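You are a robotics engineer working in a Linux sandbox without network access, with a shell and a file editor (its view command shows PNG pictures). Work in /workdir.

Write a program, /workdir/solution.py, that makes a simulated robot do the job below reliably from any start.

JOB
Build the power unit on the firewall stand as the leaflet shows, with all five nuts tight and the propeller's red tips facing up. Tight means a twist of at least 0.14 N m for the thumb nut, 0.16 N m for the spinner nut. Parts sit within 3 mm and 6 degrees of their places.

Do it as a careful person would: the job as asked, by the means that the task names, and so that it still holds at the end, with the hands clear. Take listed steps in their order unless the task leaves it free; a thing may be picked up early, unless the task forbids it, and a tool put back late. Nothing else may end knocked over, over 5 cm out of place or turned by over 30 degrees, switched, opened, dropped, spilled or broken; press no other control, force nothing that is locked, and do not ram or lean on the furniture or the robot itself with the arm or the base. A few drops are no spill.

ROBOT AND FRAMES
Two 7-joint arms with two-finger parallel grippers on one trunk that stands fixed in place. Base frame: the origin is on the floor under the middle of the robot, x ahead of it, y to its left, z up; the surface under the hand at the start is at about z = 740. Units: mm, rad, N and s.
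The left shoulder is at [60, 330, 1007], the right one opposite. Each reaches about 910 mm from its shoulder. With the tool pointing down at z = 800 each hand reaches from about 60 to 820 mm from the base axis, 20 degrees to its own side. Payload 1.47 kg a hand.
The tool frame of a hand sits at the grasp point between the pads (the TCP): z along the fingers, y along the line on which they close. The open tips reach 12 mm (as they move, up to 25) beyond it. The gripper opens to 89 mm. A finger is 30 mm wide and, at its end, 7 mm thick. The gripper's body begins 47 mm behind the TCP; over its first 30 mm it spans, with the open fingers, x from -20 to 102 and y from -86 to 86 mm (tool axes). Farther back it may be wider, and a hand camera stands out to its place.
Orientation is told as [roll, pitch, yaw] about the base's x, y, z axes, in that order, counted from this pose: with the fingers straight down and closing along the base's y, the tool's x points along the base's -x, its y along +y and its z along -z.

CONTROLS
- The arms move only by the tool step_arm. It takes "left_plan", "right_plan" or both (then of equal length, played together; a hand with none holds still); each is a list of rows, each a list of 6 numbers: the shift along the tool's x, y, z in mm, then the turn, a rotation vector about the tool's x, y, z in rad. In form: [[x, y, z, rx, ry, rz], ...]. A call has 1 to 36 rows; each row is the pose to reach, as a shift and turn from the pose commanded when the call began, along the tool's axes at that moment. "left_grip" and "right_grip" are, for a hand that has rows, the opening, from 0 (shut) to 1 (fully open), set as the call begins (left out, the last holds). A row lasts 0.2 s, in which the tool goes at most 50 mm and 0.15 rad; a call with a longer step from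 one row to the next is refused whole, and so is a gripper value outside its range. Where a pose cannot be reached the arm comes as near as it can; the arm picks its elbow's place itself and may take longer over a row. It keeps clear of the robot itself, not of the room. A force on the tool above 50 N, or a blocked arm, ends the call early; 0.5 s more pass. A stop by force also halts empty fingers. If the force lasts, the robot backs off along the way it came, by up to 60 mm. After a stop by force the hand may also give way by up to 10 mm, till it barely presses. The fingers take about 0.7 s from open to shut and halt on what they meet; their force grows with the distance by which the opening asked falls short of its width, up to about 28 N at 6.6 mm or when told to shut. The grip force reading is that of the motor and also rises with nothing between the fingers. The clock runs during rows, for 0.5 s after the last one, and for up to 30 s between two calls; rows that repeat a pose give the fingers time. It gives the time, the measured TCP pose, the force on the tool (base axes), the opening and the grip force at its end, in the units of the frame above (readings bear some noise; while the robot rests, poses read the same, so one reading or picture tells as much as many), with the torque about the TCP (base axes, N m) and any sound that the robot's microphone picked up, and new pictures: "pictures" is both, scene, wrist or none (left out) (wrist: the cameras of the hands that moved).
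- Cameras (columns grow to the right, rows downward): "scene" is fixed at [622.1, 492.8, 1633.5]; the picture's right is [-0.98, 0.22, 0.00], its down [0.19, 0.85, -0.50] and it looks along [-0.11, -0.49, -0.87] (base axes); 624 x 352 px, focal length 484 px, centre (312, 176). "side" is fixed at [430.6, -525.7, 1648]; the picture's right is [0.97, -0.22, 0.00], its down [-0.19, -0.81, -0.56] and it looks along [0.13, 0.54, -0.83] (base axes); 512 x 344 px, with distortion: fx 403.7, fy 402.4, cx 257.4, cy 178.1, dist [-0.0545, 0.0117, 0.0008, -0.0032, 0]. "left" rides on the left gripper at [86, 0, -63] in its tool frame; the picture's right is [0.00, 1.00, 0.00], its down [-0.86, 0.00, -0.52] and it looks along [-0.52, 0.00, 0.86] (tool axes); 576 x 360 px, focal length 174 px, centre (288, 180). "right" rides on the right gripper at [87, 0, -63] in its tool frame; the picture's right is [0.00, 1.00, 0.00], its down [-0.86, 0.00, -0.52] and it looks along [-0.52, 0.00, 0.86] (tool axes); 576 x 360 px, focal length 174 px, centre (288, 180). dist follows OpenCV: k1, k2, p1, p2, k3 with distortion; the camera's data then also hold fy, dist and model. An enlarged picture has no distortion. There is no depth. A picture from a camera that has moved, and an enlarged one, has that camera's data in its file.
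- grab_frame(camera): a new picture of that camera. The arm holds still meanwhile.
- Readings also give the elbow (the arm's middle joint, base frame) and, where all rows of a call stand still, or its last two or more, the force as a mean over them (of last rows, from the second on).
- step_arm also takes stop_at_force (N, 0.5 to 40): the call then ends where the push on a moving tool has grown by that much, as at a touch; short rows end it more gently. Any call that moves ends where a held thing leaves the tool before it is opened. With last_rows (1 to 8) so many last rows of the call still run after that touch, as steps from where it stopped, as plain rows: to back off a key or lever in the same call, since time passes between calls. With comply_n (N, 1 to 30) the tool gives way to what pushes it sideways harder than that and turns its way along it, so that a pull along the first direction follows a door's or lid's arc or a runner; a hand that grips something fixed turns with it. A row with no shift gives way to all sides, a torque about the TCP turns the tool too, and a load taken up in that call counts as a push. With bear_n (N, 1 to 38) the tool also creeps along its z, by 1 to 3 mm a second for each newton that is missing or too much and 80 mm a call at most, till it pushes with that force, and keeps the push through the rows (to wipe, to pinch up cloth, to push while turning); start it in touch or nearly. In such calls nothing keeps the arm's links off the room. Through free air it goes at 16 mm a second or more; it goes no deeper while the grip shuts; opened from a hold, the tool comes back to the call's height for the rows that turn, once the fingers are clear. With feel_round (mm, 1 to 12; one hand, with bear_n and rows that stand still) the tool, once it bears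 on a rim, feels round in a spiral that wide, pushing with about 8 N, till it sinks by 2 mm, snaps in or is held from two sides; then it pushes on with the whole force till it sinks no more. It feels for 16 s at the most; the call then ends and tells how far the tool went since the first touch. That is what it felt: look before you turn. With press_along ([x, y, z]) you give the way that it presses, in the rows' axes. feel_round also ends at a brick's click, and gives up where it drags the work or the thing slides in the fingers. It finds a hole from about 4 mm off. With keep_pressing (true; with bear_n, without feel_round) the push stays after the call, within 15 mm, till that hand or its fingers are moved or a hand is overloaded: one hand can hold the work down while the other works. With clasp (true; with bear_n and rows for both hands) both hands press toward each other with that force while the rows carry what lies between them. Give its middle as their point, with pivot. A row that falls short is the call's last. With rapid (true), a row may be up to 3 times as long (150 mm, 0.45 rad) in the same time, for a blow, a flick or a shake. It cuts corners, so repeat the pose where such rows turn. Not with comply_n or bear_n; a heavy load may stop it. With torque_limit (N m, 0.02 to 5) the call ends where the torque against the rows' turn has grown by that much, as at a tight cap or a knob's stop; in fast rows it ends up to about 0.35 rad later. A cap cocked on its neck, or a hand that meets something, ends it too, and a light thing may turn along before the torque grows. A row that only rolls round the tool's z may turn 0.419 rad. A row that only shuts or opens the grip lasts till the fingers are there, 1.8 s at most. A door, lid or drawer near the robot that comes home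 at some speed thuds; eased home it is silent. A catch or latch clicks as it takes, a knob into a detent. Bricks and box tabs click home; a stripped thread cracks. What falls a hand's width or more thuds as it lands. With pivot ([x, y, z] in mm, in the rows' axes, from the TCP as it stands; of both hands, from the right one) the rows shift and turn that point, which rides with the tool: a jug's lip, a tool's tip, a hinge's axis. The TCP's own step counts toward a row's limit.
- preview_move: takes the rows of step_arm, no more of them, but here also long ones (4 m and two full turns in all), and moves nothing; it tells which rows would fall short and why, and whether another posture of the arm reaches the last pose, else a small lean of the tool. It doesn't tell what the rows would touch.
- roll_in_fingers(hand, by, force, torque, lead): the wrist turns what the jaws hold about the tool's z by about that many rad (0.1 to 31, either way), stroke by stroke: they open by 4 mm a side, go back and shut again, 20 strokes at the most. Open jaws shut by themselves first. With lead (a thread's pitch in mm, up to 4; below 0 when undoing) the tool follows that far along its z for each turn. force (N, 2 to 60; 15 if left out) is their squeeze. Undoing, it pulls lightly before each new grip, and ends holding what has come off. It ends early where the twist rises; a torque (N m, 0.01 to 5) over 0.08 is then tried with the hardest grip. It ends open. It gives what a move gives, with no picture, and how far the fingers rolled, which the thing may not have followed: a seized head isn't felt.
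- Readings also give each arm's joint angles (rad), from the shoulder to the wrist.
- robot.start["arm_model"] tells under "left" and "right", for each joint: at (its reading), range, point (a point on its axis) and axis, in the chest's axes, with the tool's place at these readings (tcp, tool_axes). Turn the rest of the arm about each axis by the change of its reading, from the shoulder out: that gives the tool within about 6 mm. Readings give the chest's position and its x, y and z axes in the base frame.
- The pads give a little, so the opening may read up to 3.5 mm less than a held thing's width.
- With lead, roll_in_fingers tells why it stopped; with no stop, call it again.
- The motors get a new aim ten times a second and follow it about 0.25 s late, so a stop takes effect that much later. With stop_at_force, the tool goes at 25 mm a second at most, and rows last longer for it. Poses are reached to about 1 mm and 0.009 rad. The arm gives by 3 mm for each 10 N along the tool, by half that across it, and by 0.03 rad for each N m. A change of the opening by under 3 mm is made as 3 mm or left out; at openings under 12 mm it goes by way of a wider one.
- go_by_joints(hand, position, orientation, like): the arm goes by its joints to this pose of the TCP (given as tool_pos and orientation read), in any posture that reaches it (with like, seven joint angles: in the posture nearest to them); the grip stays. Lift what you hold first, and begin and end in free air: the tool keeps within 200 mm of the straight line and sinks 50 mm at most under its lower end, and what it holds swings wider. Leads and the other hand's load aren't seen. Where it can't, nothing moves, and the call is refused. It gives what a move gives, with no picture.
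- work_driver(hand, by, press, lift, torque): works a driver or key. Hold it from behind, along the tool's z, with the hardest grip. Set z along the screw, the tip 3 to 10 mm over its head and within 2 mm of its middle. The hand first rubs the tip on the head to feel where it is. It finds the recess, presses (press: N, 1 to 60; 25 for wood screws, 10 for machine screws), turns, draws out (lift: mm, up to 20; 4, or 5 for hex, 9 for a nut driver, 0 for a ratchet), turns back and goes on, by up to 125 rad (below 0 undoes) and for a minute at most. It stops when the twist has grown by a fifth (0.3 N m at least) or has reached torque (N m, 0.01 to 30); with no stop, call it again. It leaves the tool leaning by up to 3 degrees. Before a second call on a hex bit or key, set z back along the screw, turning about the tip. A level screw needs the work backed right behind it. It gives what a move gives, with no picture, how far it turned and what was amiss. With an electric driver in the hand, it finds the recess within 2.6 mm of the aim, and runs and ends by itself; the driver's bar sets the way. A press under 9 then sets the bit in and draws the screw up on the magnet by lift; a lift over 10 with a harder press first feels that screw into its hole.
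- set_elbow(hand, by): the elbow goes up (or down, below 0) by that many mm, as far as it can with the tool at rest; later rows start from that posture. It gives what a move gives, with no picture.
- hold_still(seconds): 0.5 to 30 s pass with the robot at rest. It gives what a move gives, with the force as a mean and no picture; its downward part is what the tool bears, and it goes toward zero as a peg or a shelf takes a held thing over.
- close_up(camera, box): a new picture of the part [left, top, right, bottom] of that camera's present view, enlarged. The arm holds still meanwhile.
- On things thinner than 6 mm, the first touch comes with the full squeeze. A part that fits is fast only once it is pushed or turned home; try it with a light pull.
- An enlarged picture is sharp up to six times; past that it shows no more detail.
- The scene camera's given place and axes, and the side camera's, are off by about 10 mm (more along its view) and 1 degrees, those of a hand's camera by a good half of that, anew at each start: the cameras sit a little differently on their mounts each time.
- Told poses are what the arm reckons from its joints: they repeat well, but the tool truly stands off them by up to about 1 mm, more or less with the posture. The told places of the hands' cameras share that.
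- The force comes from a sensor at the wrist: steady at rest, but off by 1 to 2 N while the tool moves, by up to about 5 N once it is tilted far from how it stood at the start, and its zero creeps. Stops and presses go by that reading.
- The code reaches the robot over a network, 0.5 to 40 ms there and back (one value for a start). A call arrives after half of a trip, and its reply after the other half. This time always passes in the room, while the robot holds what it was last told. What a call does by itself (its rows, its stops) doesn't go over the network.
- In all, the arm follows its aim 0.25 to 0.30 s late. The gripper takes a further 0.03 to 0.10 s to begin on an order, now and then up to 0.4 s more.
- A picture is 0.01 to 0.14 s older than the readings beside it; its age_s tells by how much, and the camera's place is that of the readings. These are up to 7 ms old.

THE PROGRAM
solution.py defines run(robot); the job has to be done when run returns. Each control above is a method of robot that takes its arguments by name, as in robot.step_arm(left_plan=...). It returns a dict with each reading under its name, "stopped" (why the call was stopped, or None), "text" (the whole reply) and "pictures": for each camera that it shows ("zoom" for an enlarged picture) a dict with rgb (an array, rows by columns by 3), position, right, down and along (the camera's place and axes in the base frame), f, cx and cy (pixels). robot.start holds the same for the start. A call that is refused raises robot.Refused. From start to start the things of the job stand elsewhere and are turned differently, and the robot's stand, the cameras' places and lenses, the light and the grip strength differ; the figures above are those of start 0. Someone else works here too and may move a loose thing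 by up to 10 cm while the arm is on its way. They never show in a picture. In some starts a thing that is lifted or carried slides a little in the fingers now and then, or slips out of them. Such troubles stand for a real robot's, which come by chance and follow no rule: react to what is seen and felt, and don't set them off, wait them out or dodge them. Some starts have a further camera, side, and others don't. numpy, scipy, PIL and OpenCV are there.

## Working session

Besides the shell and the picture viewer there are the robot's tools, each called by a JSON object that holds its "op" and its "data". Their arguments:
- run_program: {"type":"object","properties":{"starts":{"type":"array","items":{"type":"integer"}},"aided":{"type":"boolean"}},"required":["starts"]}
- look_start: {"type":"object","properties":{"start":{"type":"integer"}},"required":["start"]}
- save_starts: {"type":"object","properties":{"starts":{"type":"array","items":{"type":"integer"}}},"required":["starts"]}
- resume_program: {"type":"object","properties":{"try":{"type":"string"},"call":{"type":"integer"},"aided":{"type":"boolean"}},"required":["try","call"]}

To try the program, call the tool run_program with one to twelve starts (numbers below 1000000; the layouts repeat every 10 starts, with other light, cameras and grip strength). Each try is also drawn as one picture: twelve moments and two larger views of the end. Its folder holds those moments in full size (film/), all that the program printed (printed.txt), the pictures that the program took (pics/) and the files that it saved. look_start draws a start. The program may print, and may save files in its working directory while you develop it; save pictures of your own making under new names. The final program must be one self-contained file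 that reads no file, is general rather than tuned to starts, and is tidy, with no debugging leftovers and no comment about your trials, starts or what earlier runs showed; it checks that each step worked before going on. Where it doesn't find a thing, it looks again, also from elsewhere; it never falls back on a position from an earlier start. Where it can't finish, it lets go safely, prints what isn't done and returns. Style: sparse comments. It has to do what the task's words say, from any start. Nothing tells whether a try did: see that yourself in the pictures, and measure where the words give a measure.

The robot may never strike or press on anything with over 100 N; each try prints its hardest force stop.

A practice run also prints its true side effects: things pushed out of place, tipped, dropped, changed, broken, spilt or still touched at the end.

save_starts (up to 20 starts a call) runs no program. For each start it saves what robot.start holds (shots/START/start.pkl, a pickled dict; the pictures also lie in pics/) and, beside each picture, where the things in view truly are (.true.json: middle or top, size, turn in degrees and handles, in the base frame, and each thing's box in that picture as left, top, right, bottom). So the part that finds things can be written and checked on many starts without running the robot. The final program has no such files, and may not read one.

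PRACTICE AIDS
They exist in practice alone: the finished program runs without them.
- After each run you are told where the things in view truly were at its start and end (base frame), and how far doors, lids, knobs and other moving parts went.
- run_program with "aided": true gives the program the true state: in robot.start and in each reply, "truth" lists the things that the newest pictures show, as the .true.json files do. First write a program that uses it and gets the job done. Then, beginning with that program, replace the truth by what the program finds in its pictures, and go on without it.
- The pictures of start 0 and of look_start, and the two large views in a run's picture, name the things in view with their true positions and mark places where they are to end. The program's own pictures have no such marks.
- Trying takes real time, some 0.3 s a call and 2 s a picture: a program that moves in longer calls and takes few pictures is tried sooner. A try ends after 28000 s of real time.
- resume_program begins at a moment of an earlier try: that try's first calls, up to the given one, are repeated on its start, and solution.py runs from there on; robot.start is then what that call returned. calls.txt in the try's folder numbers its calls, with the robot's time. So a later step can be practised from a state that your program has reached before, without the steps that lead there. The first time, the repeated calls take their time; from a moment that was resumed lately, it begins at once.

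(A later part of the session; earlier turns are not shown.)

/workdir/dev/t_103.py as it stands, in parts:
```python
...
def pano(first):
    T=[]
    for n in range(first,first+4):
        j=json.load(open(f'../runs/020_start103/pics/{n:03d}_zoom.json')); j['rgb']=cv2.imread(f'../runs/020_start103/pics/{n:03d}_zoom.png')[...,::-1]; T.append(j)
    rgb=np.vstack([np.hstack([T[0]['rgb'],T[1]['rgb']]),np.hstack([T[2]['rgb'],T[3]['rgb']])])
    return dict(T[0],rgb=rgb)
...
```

{"op": "run_program", "data": {"starts": [110,111,112,113,114,115,116,117,118,119], "aided": false}}

```text
start 110: the program ran to its end; ended at 1924 s after 965 calls; force stops 0; side effects: none; picture: runs/025_start110/film.png
truly, at the start (base frame, mm): speed controller middle [534.0, 211.0, 747.0], turned 26.0 degrees; standoff middle [447.0, -150.0, 752.0], turned 146.0 degrees; standoff middle [589.0, -212.0, 752.0], turned 147.0 degrees; standoff middle [475.0, 168.0, 752.0], turned 7.0 degrees; standoff middle [431.0, -51.0, 752.0], turned -56.0 degrees; outrunner motor middle [747.0, -180.0, 786.0], turned -107.0 degrees; round cowl middle [697.0, 182.0, 784.0], turned 29.0 degrees; propeller driver middle [740.0, -323.0, 745.0], turned 77.0 degrees; wooden propeller middle [630.0, -275.0, 768.0], turned -90.0 degrees; propeller washer middle [501.0, -96.0, 758.0], turned -90.0 degrees; thumb nut middle [443.0, -110.0, 746.0], turned 97.0 degrees; thumb nut middle [549.0, 129.0, 749.0], turned 2.0 degrees; thumb nut middle [361.0, -31.0, 746.0], turned -170.0 degrees; thumb nut middle [392.0, 131.0, 746.0], turned 23.0 degrees; spinner nut middle [623.0, -164.0, 752.0], turned 12.0 degrees; peg board middle [525.0, 0.0, 749.0], turned -90.0 degrees
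truly, at the end (base frame, mm): speed controller middle [689.0, 0.0, 803.0], turned -90.0 degrees; standoff middle [647.0, -42.0, 808.0], turned 156.0 degrees; standoff middle [733.0, -42.0, 808.0], turned 158.0 degrees; standoff middle [733.0, 42.0, 808.0], turned 48.0 degrees; standoff middle [647.0, 42.0, 808.0], turned -36.0 degrees; outrunner motor middle [691.0, -1.0, 867.0], turned -90.0 degrees; round cowl middle [689.0, 0.0, 832.0], turned 9.0 degrees; propeller driver middle [690.0, 0.0, 879.0], turned 167.0 degrees; wooden propeller middle [690.0, -1.0, 890.0], turned -90.0 degrees; propeller washer middle [690.0, 0.0, 898.0], turned -88.0 degrees; thumb nut middle [732.0, 42.0, 830.0], turned 119.0 degrees; thumb nut middle [648.0, -42.0, 830.0], turned -35.0 degrees; thumb nut middle [732.0, -42.0, 830.0], turned 160.0 degrees; thumb nut middle [648.0, 42.0, 830.0], turned -8.0 degrees; spinner nut middle [691.0, -1.0, 919.0], turned -99.0 degrees; main wheel middle [515.0, -361.0, 771.0], turned -90.0 degrees
The power unit is built and all five nuts are tight.

start 111: the program ran to its end; ended at 1775 s after 890 calls; force stops 0; side effects: none; picture: runs/025_start111/film.png
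truly, at the start (base frame, mm): speed controller middle [403.0, 79.0, 747.0], turned -70.0 degrees; standoff middle [410.0, -64.0, 752.0], turned 45.0 degrees; standoff middle [792.0, -113.0, 752.0], turned 156.0 degrees; standoff middle [592.0, 100.0, 752.0], turned -55.0 degrees; standoff middle [536.0, 238.0, 752.0], turned 0.0 degrees; outrunner motor middle [746.0, -227.0, 786.0], turned -180.0 degrees; round cowl middle [708.0, 149.0, 784.0], turned -86.0 degrees; propeller driver middle [587.0, 55.0, 745.0], turned -61.0 degrees; wooden propeller middle [556.0, -340.0, 768.0], turned -85.0 degrees; propeller washer middle [497.0, -183.0, 758.0], turned -88.0 degrees; thumb nut middle [533.0, -67.0, 754.0], turned 13.0 degrees; thumb nut middle [482.0, 95.0, 746.0], turned 106.0 degrees; thumb nut middle [592.0, 139.0, 746.0], turned -118.0 degrees; thumb nut middle [363.0, -61.0, 746.0], turned -25.0 degrees; spinner nut middle [426.0, -169.0, 752.0], turned -18.0 degrees; peg board middle [518.0, -86.0, 749.0], turned -88.0 degrees
truly, at the end (base frame, mm): speed controller middle [690.0, -49.0, 803.0], turned -90.0 degrees; standoff middle [733.0, -92.0, 808.0], turned 65.0 degrees; standoff middle [648.0, -92.0, 808.0], turned 118.0 degrees; standoff middle [732.0, -8.0, 808.0], turned -65.0 degrees; standoff middle [647.0, -7.0, 808.0], turned -19.0 degrees; outrunner motor middle [690.0, -50.0, 867.0], turned 180.0 degrees; round cowl middle [690.0, -49.0, 832.0], turned -96.0 degrees; propeller driver middle [690.0, -50.0, 879.0], turned -20.0 degrees; wooden propeller middle [690.0, -50.0, 890.0], turned -90.0 degrees; propeller washer middle [690.0, -50.0, 898.0], turned -66.0 degrees; thumb nut middle [732.0, -92.0, 830.0], turned -119.0 degrees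; thumb nut middle [648.0, -7.0, 830.0], turned 73.0 degrees; thumb nut middle [732.0, -7.0, 830.0], turned -141.0 degrees; thumb nut middle [648.0, -92.0, 830.0], turned -49.0 degrees; spinner nut middle [690.0, -50.0, 919.0], turned 89.0 degrees; main wheel middle [515.0, -411.0, 771.0], turned -90.0 degrees
The power unit is built and all five nuts are tight.

start 112: the program ran to its end; ended at 1921 s after 1030 calls; force stops 0; side effects: none; picture: runs/025_start112/film.png
truly, at the start (base frame, mm): speed controller middle [542.0, 259.0, 747.0], turned -164.0 degrees; standoff middle [492.0, 131.0, 752.0], turned 34.0 degrees; standoff middle [603.0, 222.0, 752.0], turned 161.0 degrees; standoff middle [446.0, 123.0, 752.0], turned 132.0 degrees; standoff middle [559.0, -177.0, 752.0], turned 143.0 degrees; outrunner motor middle [798.0, -177.0, 786.0], turned 95.0 degrees; round cowl middle [737.0, 247.0, 784.0], turned -14.0 degrees; propeller driver middle [672.0, -149.0, 745.0], turned 57.0 degrees; wooden propeller middle [598.0, -274.0, 768.0], turned -95.0 degrees; propeller washer middle [551.0, -96.0, 758.0], turned -90.0 degrees; thumb nut middle [716.0, 119.0, 746.0], turned -3.0 degrees; thumb nut middle [635.0, 65.0, 749.0], turned 101.0 degrees; thumb nut middle [455.0, -156.0, 746.0], turned -136.0 degrees; thumb nut middle [618.0, -155.0, 746.0], turned -51.0 degrees; spinner nut middle [617.0, -213.0, 752.0], turned 43.0 degrees; peg board middle [575.0, 0.0, 749.0], turned -90.0 degrees
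truly, at the end (base frame, mm): speed controller middle [740.0, 0.0, 803.0], turned -90.0 degrees; standoff middle [697.0, 43.0, 808.0], turned 63.0 degrees; standoff middle [782.0, 42.0, 808.0], turned -170.0 degrees; standoff middle [698.0, -42.0, 808.0], turned 101.0 degrees; standoff middle [782.0, -42.0, 808.0], turned -167.0 degrees; outrunner motor middle [740.0, 0.0, 867.0], turned 90.0 degrees; round cowl middle [740.0, 2.0, 832.0], turned -13.0 degrees; propeller driver middle [740.0, 0.0, 879.0], turned 67.0 degrees; wooden propeller middle [740.0, 0.0, 890.0], turned -90.0 degrees; propeller washer middle [740.0, 0.0, 898.0], turned -88.0 degrees; thumb nut middle [782.0, 43.0, 830.0], turned -131.0 degrees; thumb nut middle [698.0, -42.0, 830.0], turned 61.0 degrees; thumb nut middle [698.0, 43.0, 830.0], turned -154.0 degrees; thumb nut middle [782.0, -42.0, 830.0], turned 2.0 degrees; spinner nut middle [740.0, 0.0, 919.0], turned -141.0 degrees; main wheel middle [565.0, -361.0, 771.0], turned -90.0 degrees
standoff on stud 4: it is no longer where it was seen
The power unit is built and all five nuts are tight.

start 113: the program ran to its end; ended at 2125 s after 1171 calls; force stops 0; side effects: none; picture: runs/025_start113/film.png
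truly, at the start (base frame, mm): speed controller middle [440.0, 121.0, 747.0], turned 79.0 degrees; standoff middle [633.0, -185.0, 752.0], turned 7.0 degrees; standoff middle [795.0, 99.0, 752.0], turned 48.0 degrees; standoff middle [576.0, -182.0, 752.0], turned 22.0 degrees; standoff middle [413.0, -77.0, 752.0], turned -146.0 degrees; outrunner motor middle [720.0, -225.0, 786.0], turned -90.0 degrees; round cowl middle [683.0, 168.0, 784.0], turned -7.0 degrees; propeller driver middle [807.0, -122.0, 745.0], turned 101.0 degrees; wooden propeller middle [631.0, -338.0, 768.0], turned -88.0 degrees; propeller washer middle [501.0, -146.0, 758.0], turned -90.0 degrees; thumb nut middle [541.0, -233.0, 746.0], turned -146.0 degrees; thumb nut middle [585.0, 13.0, 746.0], turned -150.0 degrees; thumb nut middle [587.0, -77.0, 746.0], turned 16.0 degrees; thumb nut middle [462.0, 232.0, 746.0], turned -129.0 degrees; spinner nut middle [449.0, -226.0, 752.0], turned 150.0 degrees; main wheel middle [515.0, -411.0, 771.0], turned -90.0 degrees
truly, at the end (base frame, mm): speed controller middle [691.0, -49.0, 803.0], turned -90.0 degrees; standoff middle [733.0, -7.0, 808.0], turned 17.0 degrees; standoff middle [648.0, -92.0, 808.0], turned 40.0 degrees; standoff middle [733.0, -92.0, 808.0], turned -28.0 degrees; standoff middle [648.0, -7.0, 808.0], turned -146.0 degrees; outrunner motor middle [690.0, -49.0, 867.0], turned -90.0 degrees; round cowl middle [691.0, -50.0, 832.0], turned -26.0 degrees; propeller driver middle [691.0, -50.0, 879.0], turned -120.0 degrees; wooden propeller middle [690.0, -50.0, 890.0], turned -101.0 degrees; propeller washer middle [690.0, -50.0, 898.0], turned -101.0 degrees; thumb nut middle [648.0, -7.0, 830.0], turned -161.0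 degrees; thumb nut middle [732.0, -7.0, 830.0], turned 129.0 degrees; thumb nut middle [732.0, -92.0, 830.0], turned 72.0 degrees; thumb nut middle [648.0, -92.0, 830.0], turned -153.0 degrees; spinner nut middle [690.0, -49.0, 919.0], turned -127.0 degrees; main wheel middle [515.0, -411.0, 771.0], turned -90.0 degrees
making room: it slipped out of the fingers
spinner nut: it slipped out of the fingers
spinner nut: it slipped out of the fingers
spinner nut: it slipped out of the fingers
The power unit is built and all five nuts are tight.

start 114: the program ran to its end; ended at 643 s after 533 calls; force stops 0; side effects: none; picture: runs/025_start114/film.png
truly, at the start (base frame, mm): speed controller middle [472.0, 192.0, 747.0], turned -89.0 degrees; standoff middle [501.0, -12.0, 760.0], turned 141.0 degrees; standoff middle [582.0, 57.0, 752.0], turned 75.0 degrees; standoff middle [756.0, 53.0, 752.0], turned 86.0 degrees; standoff middle [806.0, -132.0, 752.0], turned 67.0 degrees; outrunner motor middle [668.0, -216.0, 786.0], turned 178.0 degrees; round cowl middle [656.0, 168.0, 784.0], turned -96.0 degrees; propeller driver middle [447.0, 35.0, 745.0], turned 65.0 degrees; wooden propeller middle [555.0, -338.0, 768.0], turned -96.0 degrees; propeller washer middle [507.0, -174.0, 758.0], turned -89.0 degrees; thumb nut middle [508.0, -117.0, 754.0], turned 37.0 degrees; thumb nut middle [541.0, 227.0, 746.0], turned -176.0 degrees; thumb nut middle [419.0, -23.0, 746.0], turned 178.0 degrees; thumb nut middle [764.0, -226.0, 746.0], turned 79.0 degrees; spinner nut middle [422.0, -147.0, 752.0], turned 74.0 degrees; peg board middle [529.0, -78.0, 749.0], turned -89.0 degrees
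truly, at the end (base frame, mm): speed controller middle [397.0, 160.0, 753.0], turned -104.0 degrees; standoff middle [501.0, -12.0, 760.0], turned 141.0 degrees; standoff middle [582.0, 57.0, 752.0], turned 75.0 degrees; standoff middle [756.0, 53.0, 752.0], turned 86.0 degrees; standoff middle [806.0, -132.0, 752.0], turned 67.0 degrees; outrunner motor middle [668.0, -216.0, 786.0], turned 178.0 degrees; round cowl middle [656.0, 168.0, 784.0], turned -96.0 degrees; propeller driver middle [447.0, 35.0, 745.0], turned 65.0 degrees; wooden propeller middle [555.0, -338.0, 768.0], turned -96.0 degrees; propeller washer middle [507.0, -174.0, 758.0], turned -89.0 degrees; thumb nut middle [508.0, -117.0, 754.0], turned 37.0 degrees; thumb nut middle [541.0, 227.0, 746.0], turned -176.0 degrees; thumb nut middle [419.0, -23.0, 746.0], turned 178.0 degrees; thumb nut middle [764.0, -226.0, 746.0], turned 79.0 degrees; spinner nut middle [422.0, -147.0, 752.0], turned 74.0 degrees; main wheel middle [515.0, -411.0, 771.0], turned -90.0 degrees
controller: it slipped out of the fingers
controller: it was not found
controller: it was not found
controller: it was not found
controller: it was not found
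controller: it was not found
Stopped, as controller did not work out. Not done: controller, standoff on stud 1, standoff on stud 4, standoff on stud 2, standoff on stud 3, motor, thumb nut on stud 1, thumb nut on stud 4, thumb nut on stud 2, thumb nut on stud 3, cowl, driver, propeller, washer, spinner nut.

start 115: the program ran to its end; ended at 863 s after 702 calls; force stops 0; side effects: none; picture: runs/025_start115/film.png
truly, at the start (base frame, mm): speed controller middle [435.0, -73.0, 747.0], turned -42.0 degrees; standoff middle [420.0, -165.0, 752.0], turned -57.0 degrees; standoff middle [622.0, 201.0, 752.0], turned 7.0 degrees; standoff middle [549.0, 128.0, 752.0], turned 76.0 degrees; standoff middle [816.0, -87.0, 752.0], turned 136.0 degrees; outrunner motor middle [668.0, -219.0, 786.0], turned -100.0 degrees; round cowl middle [726.0, 134.0, 784.0], turned 89.0 degrees; propeller driver middle [441.0, 15.0, 745.0], turned -101.0 degrees; wooden propeller middle [545.0, -320.0, 768.0], turned -90.0 degrees; propeller washer middle [511.0, -155.0, 758.0], turned -89.0 degrees; thumb nut middle [372.0, 58.0, 746.0], turned -78.0 degrees; thumb nut middle [617.0, 103.0, 746.0], turned -30.0 degrees; thumb nut middle [509.0, 187.0, 746.0], turned -86.0 degrees; thumb nut middle [558.0, 195.0, 746.0], turned 23.0 degrees; spinner nut middle [556.0, -240.0, 752.0], turned -96.0 degrees; peg board middle [534.0, -58.0, 749.0], turned -89.0 degrees
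truly, at the end (base frame, mm): speed controller middle [689.0, -50.0, 803.0], turned -90.0 degrees; standoff middle [647.0, -7.0, 808.0], turned -37.0 degrees; standoff middle [732.0, -92.0, 808.0], turned 7.0 degrees; standoff middle [732.0, -8.0, 808.0], turned 65.0 degrees; standoff middle [873.0, -124.0, 752.0], turned 136.0 degrees; outrunner motor middle [668.0, -219.0, 786.0], turned -100.0 degrees; round cowl middle [726.0, 134.0, 784.0], turned 89.0 degrees; propeller driver middle [441.0, 15.0, 745.0], turned -101.0 degrees; wooden propeller middle [545.0, -320.0, 768.0], turned -90.0 degrees; propeller washer middle [511.0, -155.0, 758.0], turned -89.0 degrees; thumb nut middle [372.0, 58.0, 746.0], turned -78.0 degrees; thumb nut middle [617.0, 103.0, 746.0], turned -30.0 degrees; thumb nut middle [509.0, 187.0, 746.0], turned -86.0 degrees; thumb nut middle [558.0, 195.0, 746.0], turned 23.0 degrees; spinner nut middle [556.0, -240.0, 752.0], turned -96.0 degrees; main wheel middle [515.0, -411.0, 771.0], turned -90.0 degrees
making room: it is no longer where it was seen
standoff on stud 3: it has been moved
standoff on stud 3: it was not found
standoff on stud 3: it was not found
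standoff on stud 3: it was not found
standoff on stud 3: it was not found
standoff on stud 3: it has been moved
Stopped, as standoff on stud 3 did not work out. Not done: standoff on stud 3, motor, thumb nut on stud 1, thumb nut on stud 4, thumb nut on stud 2, thumb nut on stud 3, cowl, driver, propeller, washer, spinner nut.

start 116: the program ran to its end; ended at 2030 s after 1119 calls; force stops 0; side effects: none; picture: runs/025_start116/film.png
truly, at the start (base frame, mm): speed controller middle [574.0, 212.0, 747.0], turned 58.0 degrees; standoff middle [485.0, 68.0, 752.0], turned 161.0 degrees; standoff middle [428.0, 98.0, 752.0], turned 58.0 degrees; standoff middle [627.0, -212.0, 752.0], turned 79.0 degrees; standoff middle [654.0, 119.0, 752.0], turned -26.0 degrees; outrunner motor middle [794.0, -151.0, 786.0], turned 4.0 degrees; round cowl middle [734.0, 241.0, 784.0], turned 107.0 degrees; propeller driver middle [519.0, -158.0, 745.0], turned -7.0 degrees; wooden propeller middle [661.0, -285.0, 768.0], turned -92.0 degrees; propeller washer middle [551.0, -96.0, 758.0], turned -90.0 degrees; thumb nut middle [556.0, -49.0, 754.0], turned 36.0 degrees; thumb nut middle [495.0, -36.0, 746.0], turned 2.0 degrees; thumb nut middle [431.0, 33.0, 746.0], turned -154.0 degrees; thumb nut middle [424.0, -105.0, 746.0], turned -99.0 degrees; spinner nut middle [694.0, -191.0, 752.0], turned 19.0 degrees; peg board middle [575.0, 0.0, 749.0], turned -90.0 degrees
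truly, at the end (base frame, mm): speed controller middle [740.0, 1.0, 803.0], turned -90.0 degrees; standoff middle [698.0, 42.0, 808.0], turned -171.0 degrees; standoff middle [698.0, -42.0, 808.0], turned 29.0 degrees; standoff middle [782.0, -41.0, 808.0], turned 46.0 degrees; standoff middle [783.0, 43.0, 808.0], turned -66.0 degrees; outrunner motor middle [741.0, 1.0, 867.0], turned 0.0 degrees; round cowl middle [739.0, 1.0, 832.0], turned 107.0 degrees; propeller driver middle [740.0, 1.0, 879.0], turned 13.0 degrees; wooden propeller middle [740.0, 1.0, 890.0], turned -90.0 degrees; propeller washer middle [740.0, 0.0, 898.0], turned -88.0 degrees; thumb nut middle [782.0, 43.0, 830.0], turned 44.0 degrees; thumb nut middle [782.0, -42.0, 830.0], turned 46.0 degrees; thumb nut middle [698.0, 43.0, 830.0], turned -143.0 degrees; thumb nut middle [698.0, -42.0, 830.0], turned -160.0 degrees; spinner nut middle [741.0, 1.0, 919.0], turned -148.0 degrees; main wheel middle [565.0, -361.0, 771.0], turned -90.0 degrees
spinner nut: it slipped out of the fingers
spinner nut: it slipped out of the fingers
The power unit is built and all five nuts are tight.

start 117: the program ran to its end; ended at 2185 s after 1214 calls; force stops 0; side effects: none; picture: runs/025_start117/film.png
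truly, at the start (base frame, mm): speed controller middle [569.0, 127.0, 747.0], turned -171.0 degrees; standoff middle [511.0, 259.0, 752.0], turned 150.0 degrees; standoff middle [479.0, 135.0, 752.0], turned -65.0 degrees; standoff middle [423.0, 54.0, 752.0], turned -33.0 degrees; standoff middle [537.0, -51.0, 760.0], turned 27.0 degrees; outrunner motor middle [720.0, -215.0, 786.0], turned -27.0 degrees; round cowl middle [704.0, 217.0, 784.0], turned 90.0 degrees; propeller driver middle [714.0, 102.0, 745.0], turned 113.0 degrees; wooden propeller middle [632.0, -324.0, 768.0], turned -89.0 degrees; propeller washer middle [501.0, -128.0, 758.0], turned -93.0 degrees; thumb nut middle [589.0, 206.0, 746.0], turned -1.0 degrees; thumb nut middle [510.0, 97.0, 749.0], turned -1.0 degrees; thumb nut middle [601.0, -210.0, 746.0], turned -22.0 degrees; thumb nut middle [372.0, -7.0, 746.0], turned -63.0 degrees; spinner nut middle [523.0, -248.0, 752.0], turned 178.0 degrees; peg board middle [530.0, -33.0, 749.0], turned -93.0 degrees
truly, at the end (base frame, mm): speed controller middle [689.0, -49.0, 803.0], turned -90.0 degrees; standoff middle [648.0, -93.0, 808.0], turned 121.0 degrees; standoff middle [733.0, -93.0, 808.0], turned -93.0 degrees; standoff middle [647.0, -8.0, 808.0], turned -10.0 degrees; standoff middle [732.0, -7.0, 808.0], turned 7.0 degrees; outrunner motor middle [691.0, -50.0, 867.0], turned 0.0 degrees; round cowl middle [689.0, -49.0, 832.0], turned 71.0 degrees; propeller driver middle [690.0, -50.0, 879.0], turned 103.0 degrees; wooden propeller middle [690.0, -50.0, 890.0], turned -90.0 degrees; propeller washer middle [690.0, -50.0, 898.0], turned -115.0 degrees; thumb nut middle [732.0, -92.0, 830.0], turned -65.0 degrees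; thumb nut middle [648.0, -92.0, 830.0], turned -9.0 degrees; thumb nut middle [732.0, -7.0, 830.0], turned -5.0 degrees; thumb nut middle [648.0, -7.0, 830.0], turned -85.0 degrees; spinner nut middle [691.0, -50.0, 919.0], turned 42.0 degrees; main wheel middle [515.0, -411.0, 771.0], turned -90.0 degrees
thumb nut on stud 4: it slipped out of the fingers
thumb nut on stud 3: it did not catch the thread, and has been turned over
thumb nut on stud 3: it did not catch the thread, and has been turned over
The power unit is built and all five nuts are tight.

start 118: the program ran to its end; ended at 2285 s after 1260 calls; force stops 0; side effects: none; picture: runs/025_start118/film.png
truly, at the start (base frame, mm): speed controller middle [538.0, 130.0, 747.0], turned -14.0 degrees; standoff middle [449.0, 34.0, 752.0], turned -131.0 degrees; standoff middle [588.0, 76.0, 752.0], turned 92.0 degrees; standoff middle [521.0, 2.0, 760.0], turned -81.0 degrees; standoff middle [412.0, 108.0, 752.0], turned 40.0 degrees; outrunner motor middle [692.0, -228.0, 786.0], turned -86.0 degrees; round cowl middle [696.0, 141.0, 784.0], turned -91.0 degrees; propeller driver middle [723.0, -380.0, 745.0], turned 80.0 degrees; wooden propeller middle [636.0, -351.0, 768.0], turned -89.0 degrees; propeller washer middle [501.0, -146.0, 758.0], turned -90.0 degrees; thumb nut middle [591.0, -195.0, 746.0], turned -13.0 degrees; thumb nut middle [505.0, 223.0, 746.0], turned 101.0 degrees; thumb nut middle [427.0, -22.0, 746.0], turned 38.0 degrees; thumb nut middle [415.0, -189.0, 746.0], turned 17.0 degrees; spinner nut middle [545.0, -252.0, 752.0], turned -77.0 degrees; peg board middle [525.0, -50.0, 749.0], turned -90.0 degrees
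truly, at the end (base frame, mm): speed controller middle [690.0, -50.0, 803.0], turned -91.0 degrees; standoff middle [648.0, -7.0, 808.0], turned -158.0 degrees; standoff middle [732.0, -8.0, 808.0], turned 108.0 degrees; standoff middle [733.0, -92.0, 808.0], turned -90.0 degrees; standoff middle [648.0, -92.0, 808.0], turned 8.0 degrees; outrunner motor middle [690.0, -50.0, 867.0], turned -90.0 degrees; round cowl middle [690.0, -49.0, 832.0], turned -100.0 degrees; propeller driver middle [690.0, -51.0, 879.0], turned 42.0 degrees; wooden propeller middle [691.0, -50.0, 890.0], turned -90.0 degrees; propeller washer middle [690.0, -50.0, 898.0], turned -90.0 degrees; thumb nut middle [648.0, -7.0, 830.0], turned -146.0 degrees; thumb nut middle [648.0, -92.0, 830.0], turned 71.0 degrees; thumb nut middle [732.0, -7.0, 830.0], turned 42.0 degrees; thumb nut middle [732.0, -92.0, 830.0], turned -4.0 degrees; spinner nut middle [690.0, -50.0, 919.0], turned -161.0 degrees; main wheel middle [515.0, -411.0, 771.0], turned -90.0 degrees
thumb nut on stud 1: it did not catch the thread, and has been turned over
thumb nut on stud 2: it did not catch the thread, and has been turned over
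spinner nut: it slipped out of the fingers
spinner nut: it slipped out of the fingers
The power unit is built and all five nuts are tight.

start 119: the program ran to its end; ended at 1677 s after 830 calls; force stops 0; side effects: none; picture: runs/025_start119/film.png
truly, at the start (base frame, mm): speed controller middle [520.0, 15.0, 747.0], turned 9.0 degrees; standoff middle [388.0, -254.0, 752.0], turned -168.0 degrees; standoff middle [441.0, -165.0, 752.0], turned 116.0 degrees; standoff middle [639.0, -271.0, 752.0], turned 20.0 degrees; standoff middle [611.0, -356.0, 752.0], turned -180.0 degrees; outrunner motor middle [729.0, -325.0, 786.0], turned -89.0 degrees; round cowl middle [726.0, 41.0, 784.0], turned -89.0 degrees; propeller driver middle [713.0, -484.0, 745.0], turned -46.0 degrees; wooden propeller middle [628.0, -430.0, 768.0], turned -89.0 degrees; propeller washer middle [501.0, -246.0, 758.0], turned -90.0 degrees; thumb nut middle [591.0, 91.0, 746.0], turned 164.0 degrees; thumb nut middle [475.0, 80.0, 746.0], turned 57.0 degrees; thumb nut middle [488.0, -104.0, 754.0], turned -163.0 degrees; thumb nut middle [513.0, -331.0, 746.0], turned -54.0 degrees; spinner nut middle [430.0, -338.0, 752.0], turned -84.0 degrees; peg board middle [525.0, -150.0, 749.0], turned -90.0 degrees
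truly, at the end (base frame, mm): speed controller middle [691.0, -150.0, 803.0], turned -91.0 degrees; standoff middle [648.0, -192.0, 808.0], turned -167.0 degrees; standoff middle [648.0, -107.0, 808.0], turned 107.0 degrees; standoff middle [732.0, -107.0, 808.0], turned 51.0 degrees; standoff middle [733.0, -191.0, 808.0], turned -170.0 degrees; outrunner motor middle [691.0, -149.0, 867.0], turned -90.0 degrees; round cowl middle [689.0, -150.0, 832.0], turned -99.0 degrees; propeller driver middle [690.0, -149.0, 879.0], turned -47.0 degrees; wooden propeller middle [690.0, -149.0, 890.0], turned -90.0 degrees; propeller washer middle [690.0, -150.0, 898.0], turned -90.0 degrees; thumb nut middle [732.0, -107.0, 830.0], turned 139.0 degrees; thumb nut middle [648.0, -192.0, 830.0], turned 35.0 degrees; thumb nut middle [648.0, -107.0, 830.0], turned -177.0 degrees; thumb nut middle [732.0, -192.0, 830.0], turned -122.0 degrees; spinner nut middle [691.0, -149.0, 919.0], turned -94.0 degrees; main wheel middle [515.0, -511.0, 771.0], turned -90.0 degrees
driver: it is no longer where it was seen
The power unit is built and all five nuts are tight.
```

```bash
cd /workdir/runs; for s in 113 114 115; do echo $s; ls 025_start$s/film | tr '\n' ' '; echo; ls 025_start$s/pics | grep png | sort -n | sed 's/_zoom.png//' | tail -130 | tr '\n' ' '; echo; done; grep -n "close_up\|grab" 025_start113/calls.txt | tail -100 | awk '{printf "%s:%s:%s ",$1,$2,substr($4,1,1)}'
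```

```text
113
00_0s.png 01_55s.png 02_122s.png 03_245s.png 04_343s.png 05_526s.png 06_725s.png 07_1046s.png 08_1225s.png 09_1511s.png 10_1766s.png 11_2125s.png 
831 832_right.png 840 841_right.png 846 847_right.png 851 859 864 868 884 892 900 901 902 903 906 907 908 909 912 913 914 915 920 921 922 923 926 927 928 929 932 933 934 935 938 939 940 941 944 945 946 947 950 951 952 953 956 957 958 959 965 966 967 968 971 972 973 974 977 978 979 980 983 984 985 986 989 1004 1022 1033 1034 1035 1036 1039 1040 1041 1042 1045 1046 1047 1048 1053 1054 1055 1056 1059 1060 1061 1062 1065 1066 1067 1068 1071 1072 1073 1074 1077 1078 1079 1080 1083 1084 1085 1086 1089 1090 1091 1092 1097 1098 1099 1100 1103 1104 1105 1106 1109 1110 1111 1112 1115 1116 1117 1118 1124 1143 1150 
114
00_0s.png 01_21s.png 02_40s.png 03_64s.png 04_110s.png 05_130s.png 06_177s.png 07_238s.png 08_328s.png 09_431s.png 10_536s.png 11_643s.png 
355 356 361 362 363 364 367 368 369 370 374 375 376 377 380 381 382 383 387 388 389 390 393 394 395 396 399 400 401 402 407 408 409 410 413 414 415 416 419 420 421 422 426 427 428 429 432 433 434 435 438 439 440 441 444 445 446 447 452 453 454 455 458 459 460 461 464 465 466 467 471 472 473 474 478 479 480 481 484 485 486 487 490 491 492 493 498 499 500 501 504 505 506 507 510 511 512 513 517 518 519 520 523 524 525 526 529 530 531 532 535 536 537 538 543 544 545 546 549 550 551 552 555 556 557 558 561 562 563 564 
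115
00_0s.png 01_29s.png 02_47s.png 03_72s.png 04_134s.png 05_191s.png 06_258s.png 07_324s.png 08_415s.png 09_557s.png 10_701s.png 11_863s.png 
532 533 534 535 538 539 540 541 544 545 546 547 550 551 552 553 557 558 559 560 563 564 565 566 569 570 571 572 577 578 579 580 583 584 585 586 589 590 591 592 596 597 598 599 602 603 604 605 608 609 610 611 614 615 616 617 622 623 624 625 628 629 630 631 634 635 636 637 640 641 642 643 647 648 649 650 653 654 655 656 659 660 661 662 667 668 669 670 673 674 675 676 679 680 681 682 686 687 688 689 692 693 694 695 698 699 700 701 704 705 706 707 712 713 714 715 718 719 720 721 724 725 726 727 730 731 732 733 737 740 
870:870:1646.3:c 871:871:1646.3:c 874:874:1649.1:c 875:875:1649.1:c 876:876:1649.2:c 877:877:1649.2:c 880:880:1660.5:c 881:881:1660.6:c 882:882:1660.6:c 883:883:1660.6:c 886:886:1664.9:c 887:887:1664.9:c 888:888:1665.0:c 889:889:1665.0:c 892:892:1669.2:c 893:893:1669.2:c 894:894:1669.3:c 895:895:1669.3:c 898:898:1672.2:c 899:899:1672.2:c 900:900:1672.2:c 901:901:1672.3:c 906:906:1677.8:c 907:907:1677.9:c 908:908:1677.9:c 909:909:1677.9:c 912:912:1680.4:c 913:913:1680.5:c 914:914:1680.5:c 915:915:1680.5:c 918:918:1684.8:c 919:919:1684.8:c 920:920:1684.9:c 921:921:1684.9:c 924:924:1687.9:c 925:925:1687.9:c 926:926:1688.0:c 927:927:1688.0:c 930:930:1715.6:c 945:945:1737.1:c 961:961:1766.9:c 972:972:1782.6:c 973:973:1782.7:c 974:974:1782.7:c 975:975:1782.7:c 978:978:1785.2:c 979:979:1785.3:c 980:980:1785.3:c 981:981:1785.3:c 984:984:1788.0:c 985:985:1788.0:c 986:986:1788.0:c 987:987:1788.1:c 992:992:1795.1:c 993:993:1795.1:c 994:994:1795.1:c 995:995:1795.2:c 998:998:1797.8:c 999:999:1797.8:c 1000:1000:1797.9:c 1001:1001:1797.9:c 1004:1004:1800.6:c 1005:1005:1800.7:c 1006:1006:1800.7:c 1007:1007:1800.7:c 1010:1010:1811.6:c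 1011:1011:1811.6:c 1012:1012:1811.6:c 1013:1013:1811.7:c 1016:1016:1815.9:c 1017:1017:1816.0:c 1018:1018:1816.0:c 1019:1019:1816.0:c 1022:1022:1818.6:c 1023:1023:1818.7:c 1024:1024:1818.7:c 1025:1025:1818.7:c 1028:1028:1821.5:c 1029:1029:1821.6:c 1030:1030:1821.6:c 1031:1031:1821.6:c 1036:1036:1827.1:c 1037:1037:1827.2:c 1038:1038:1827.2:c 1039:1039:1827.2:c 1042:1042:1831.3:c 1043:1043:1831.3:c 1044:1044:1831.3:c 1045:1045:1831.4:c 1048:1048:1834.1:c 1049:1049:1834.1:c 1050:1050:1834.1:c 1051:1051:1834.2:c 1054:1054:1837.0:c 1055:1055:1837.0:c 1056:1056:1837.0:c 1057:1057:1837.1:c 1062:1062:1860.9:c 1080:1080:1891.6:c 1087:1087:1902.9:c 
```

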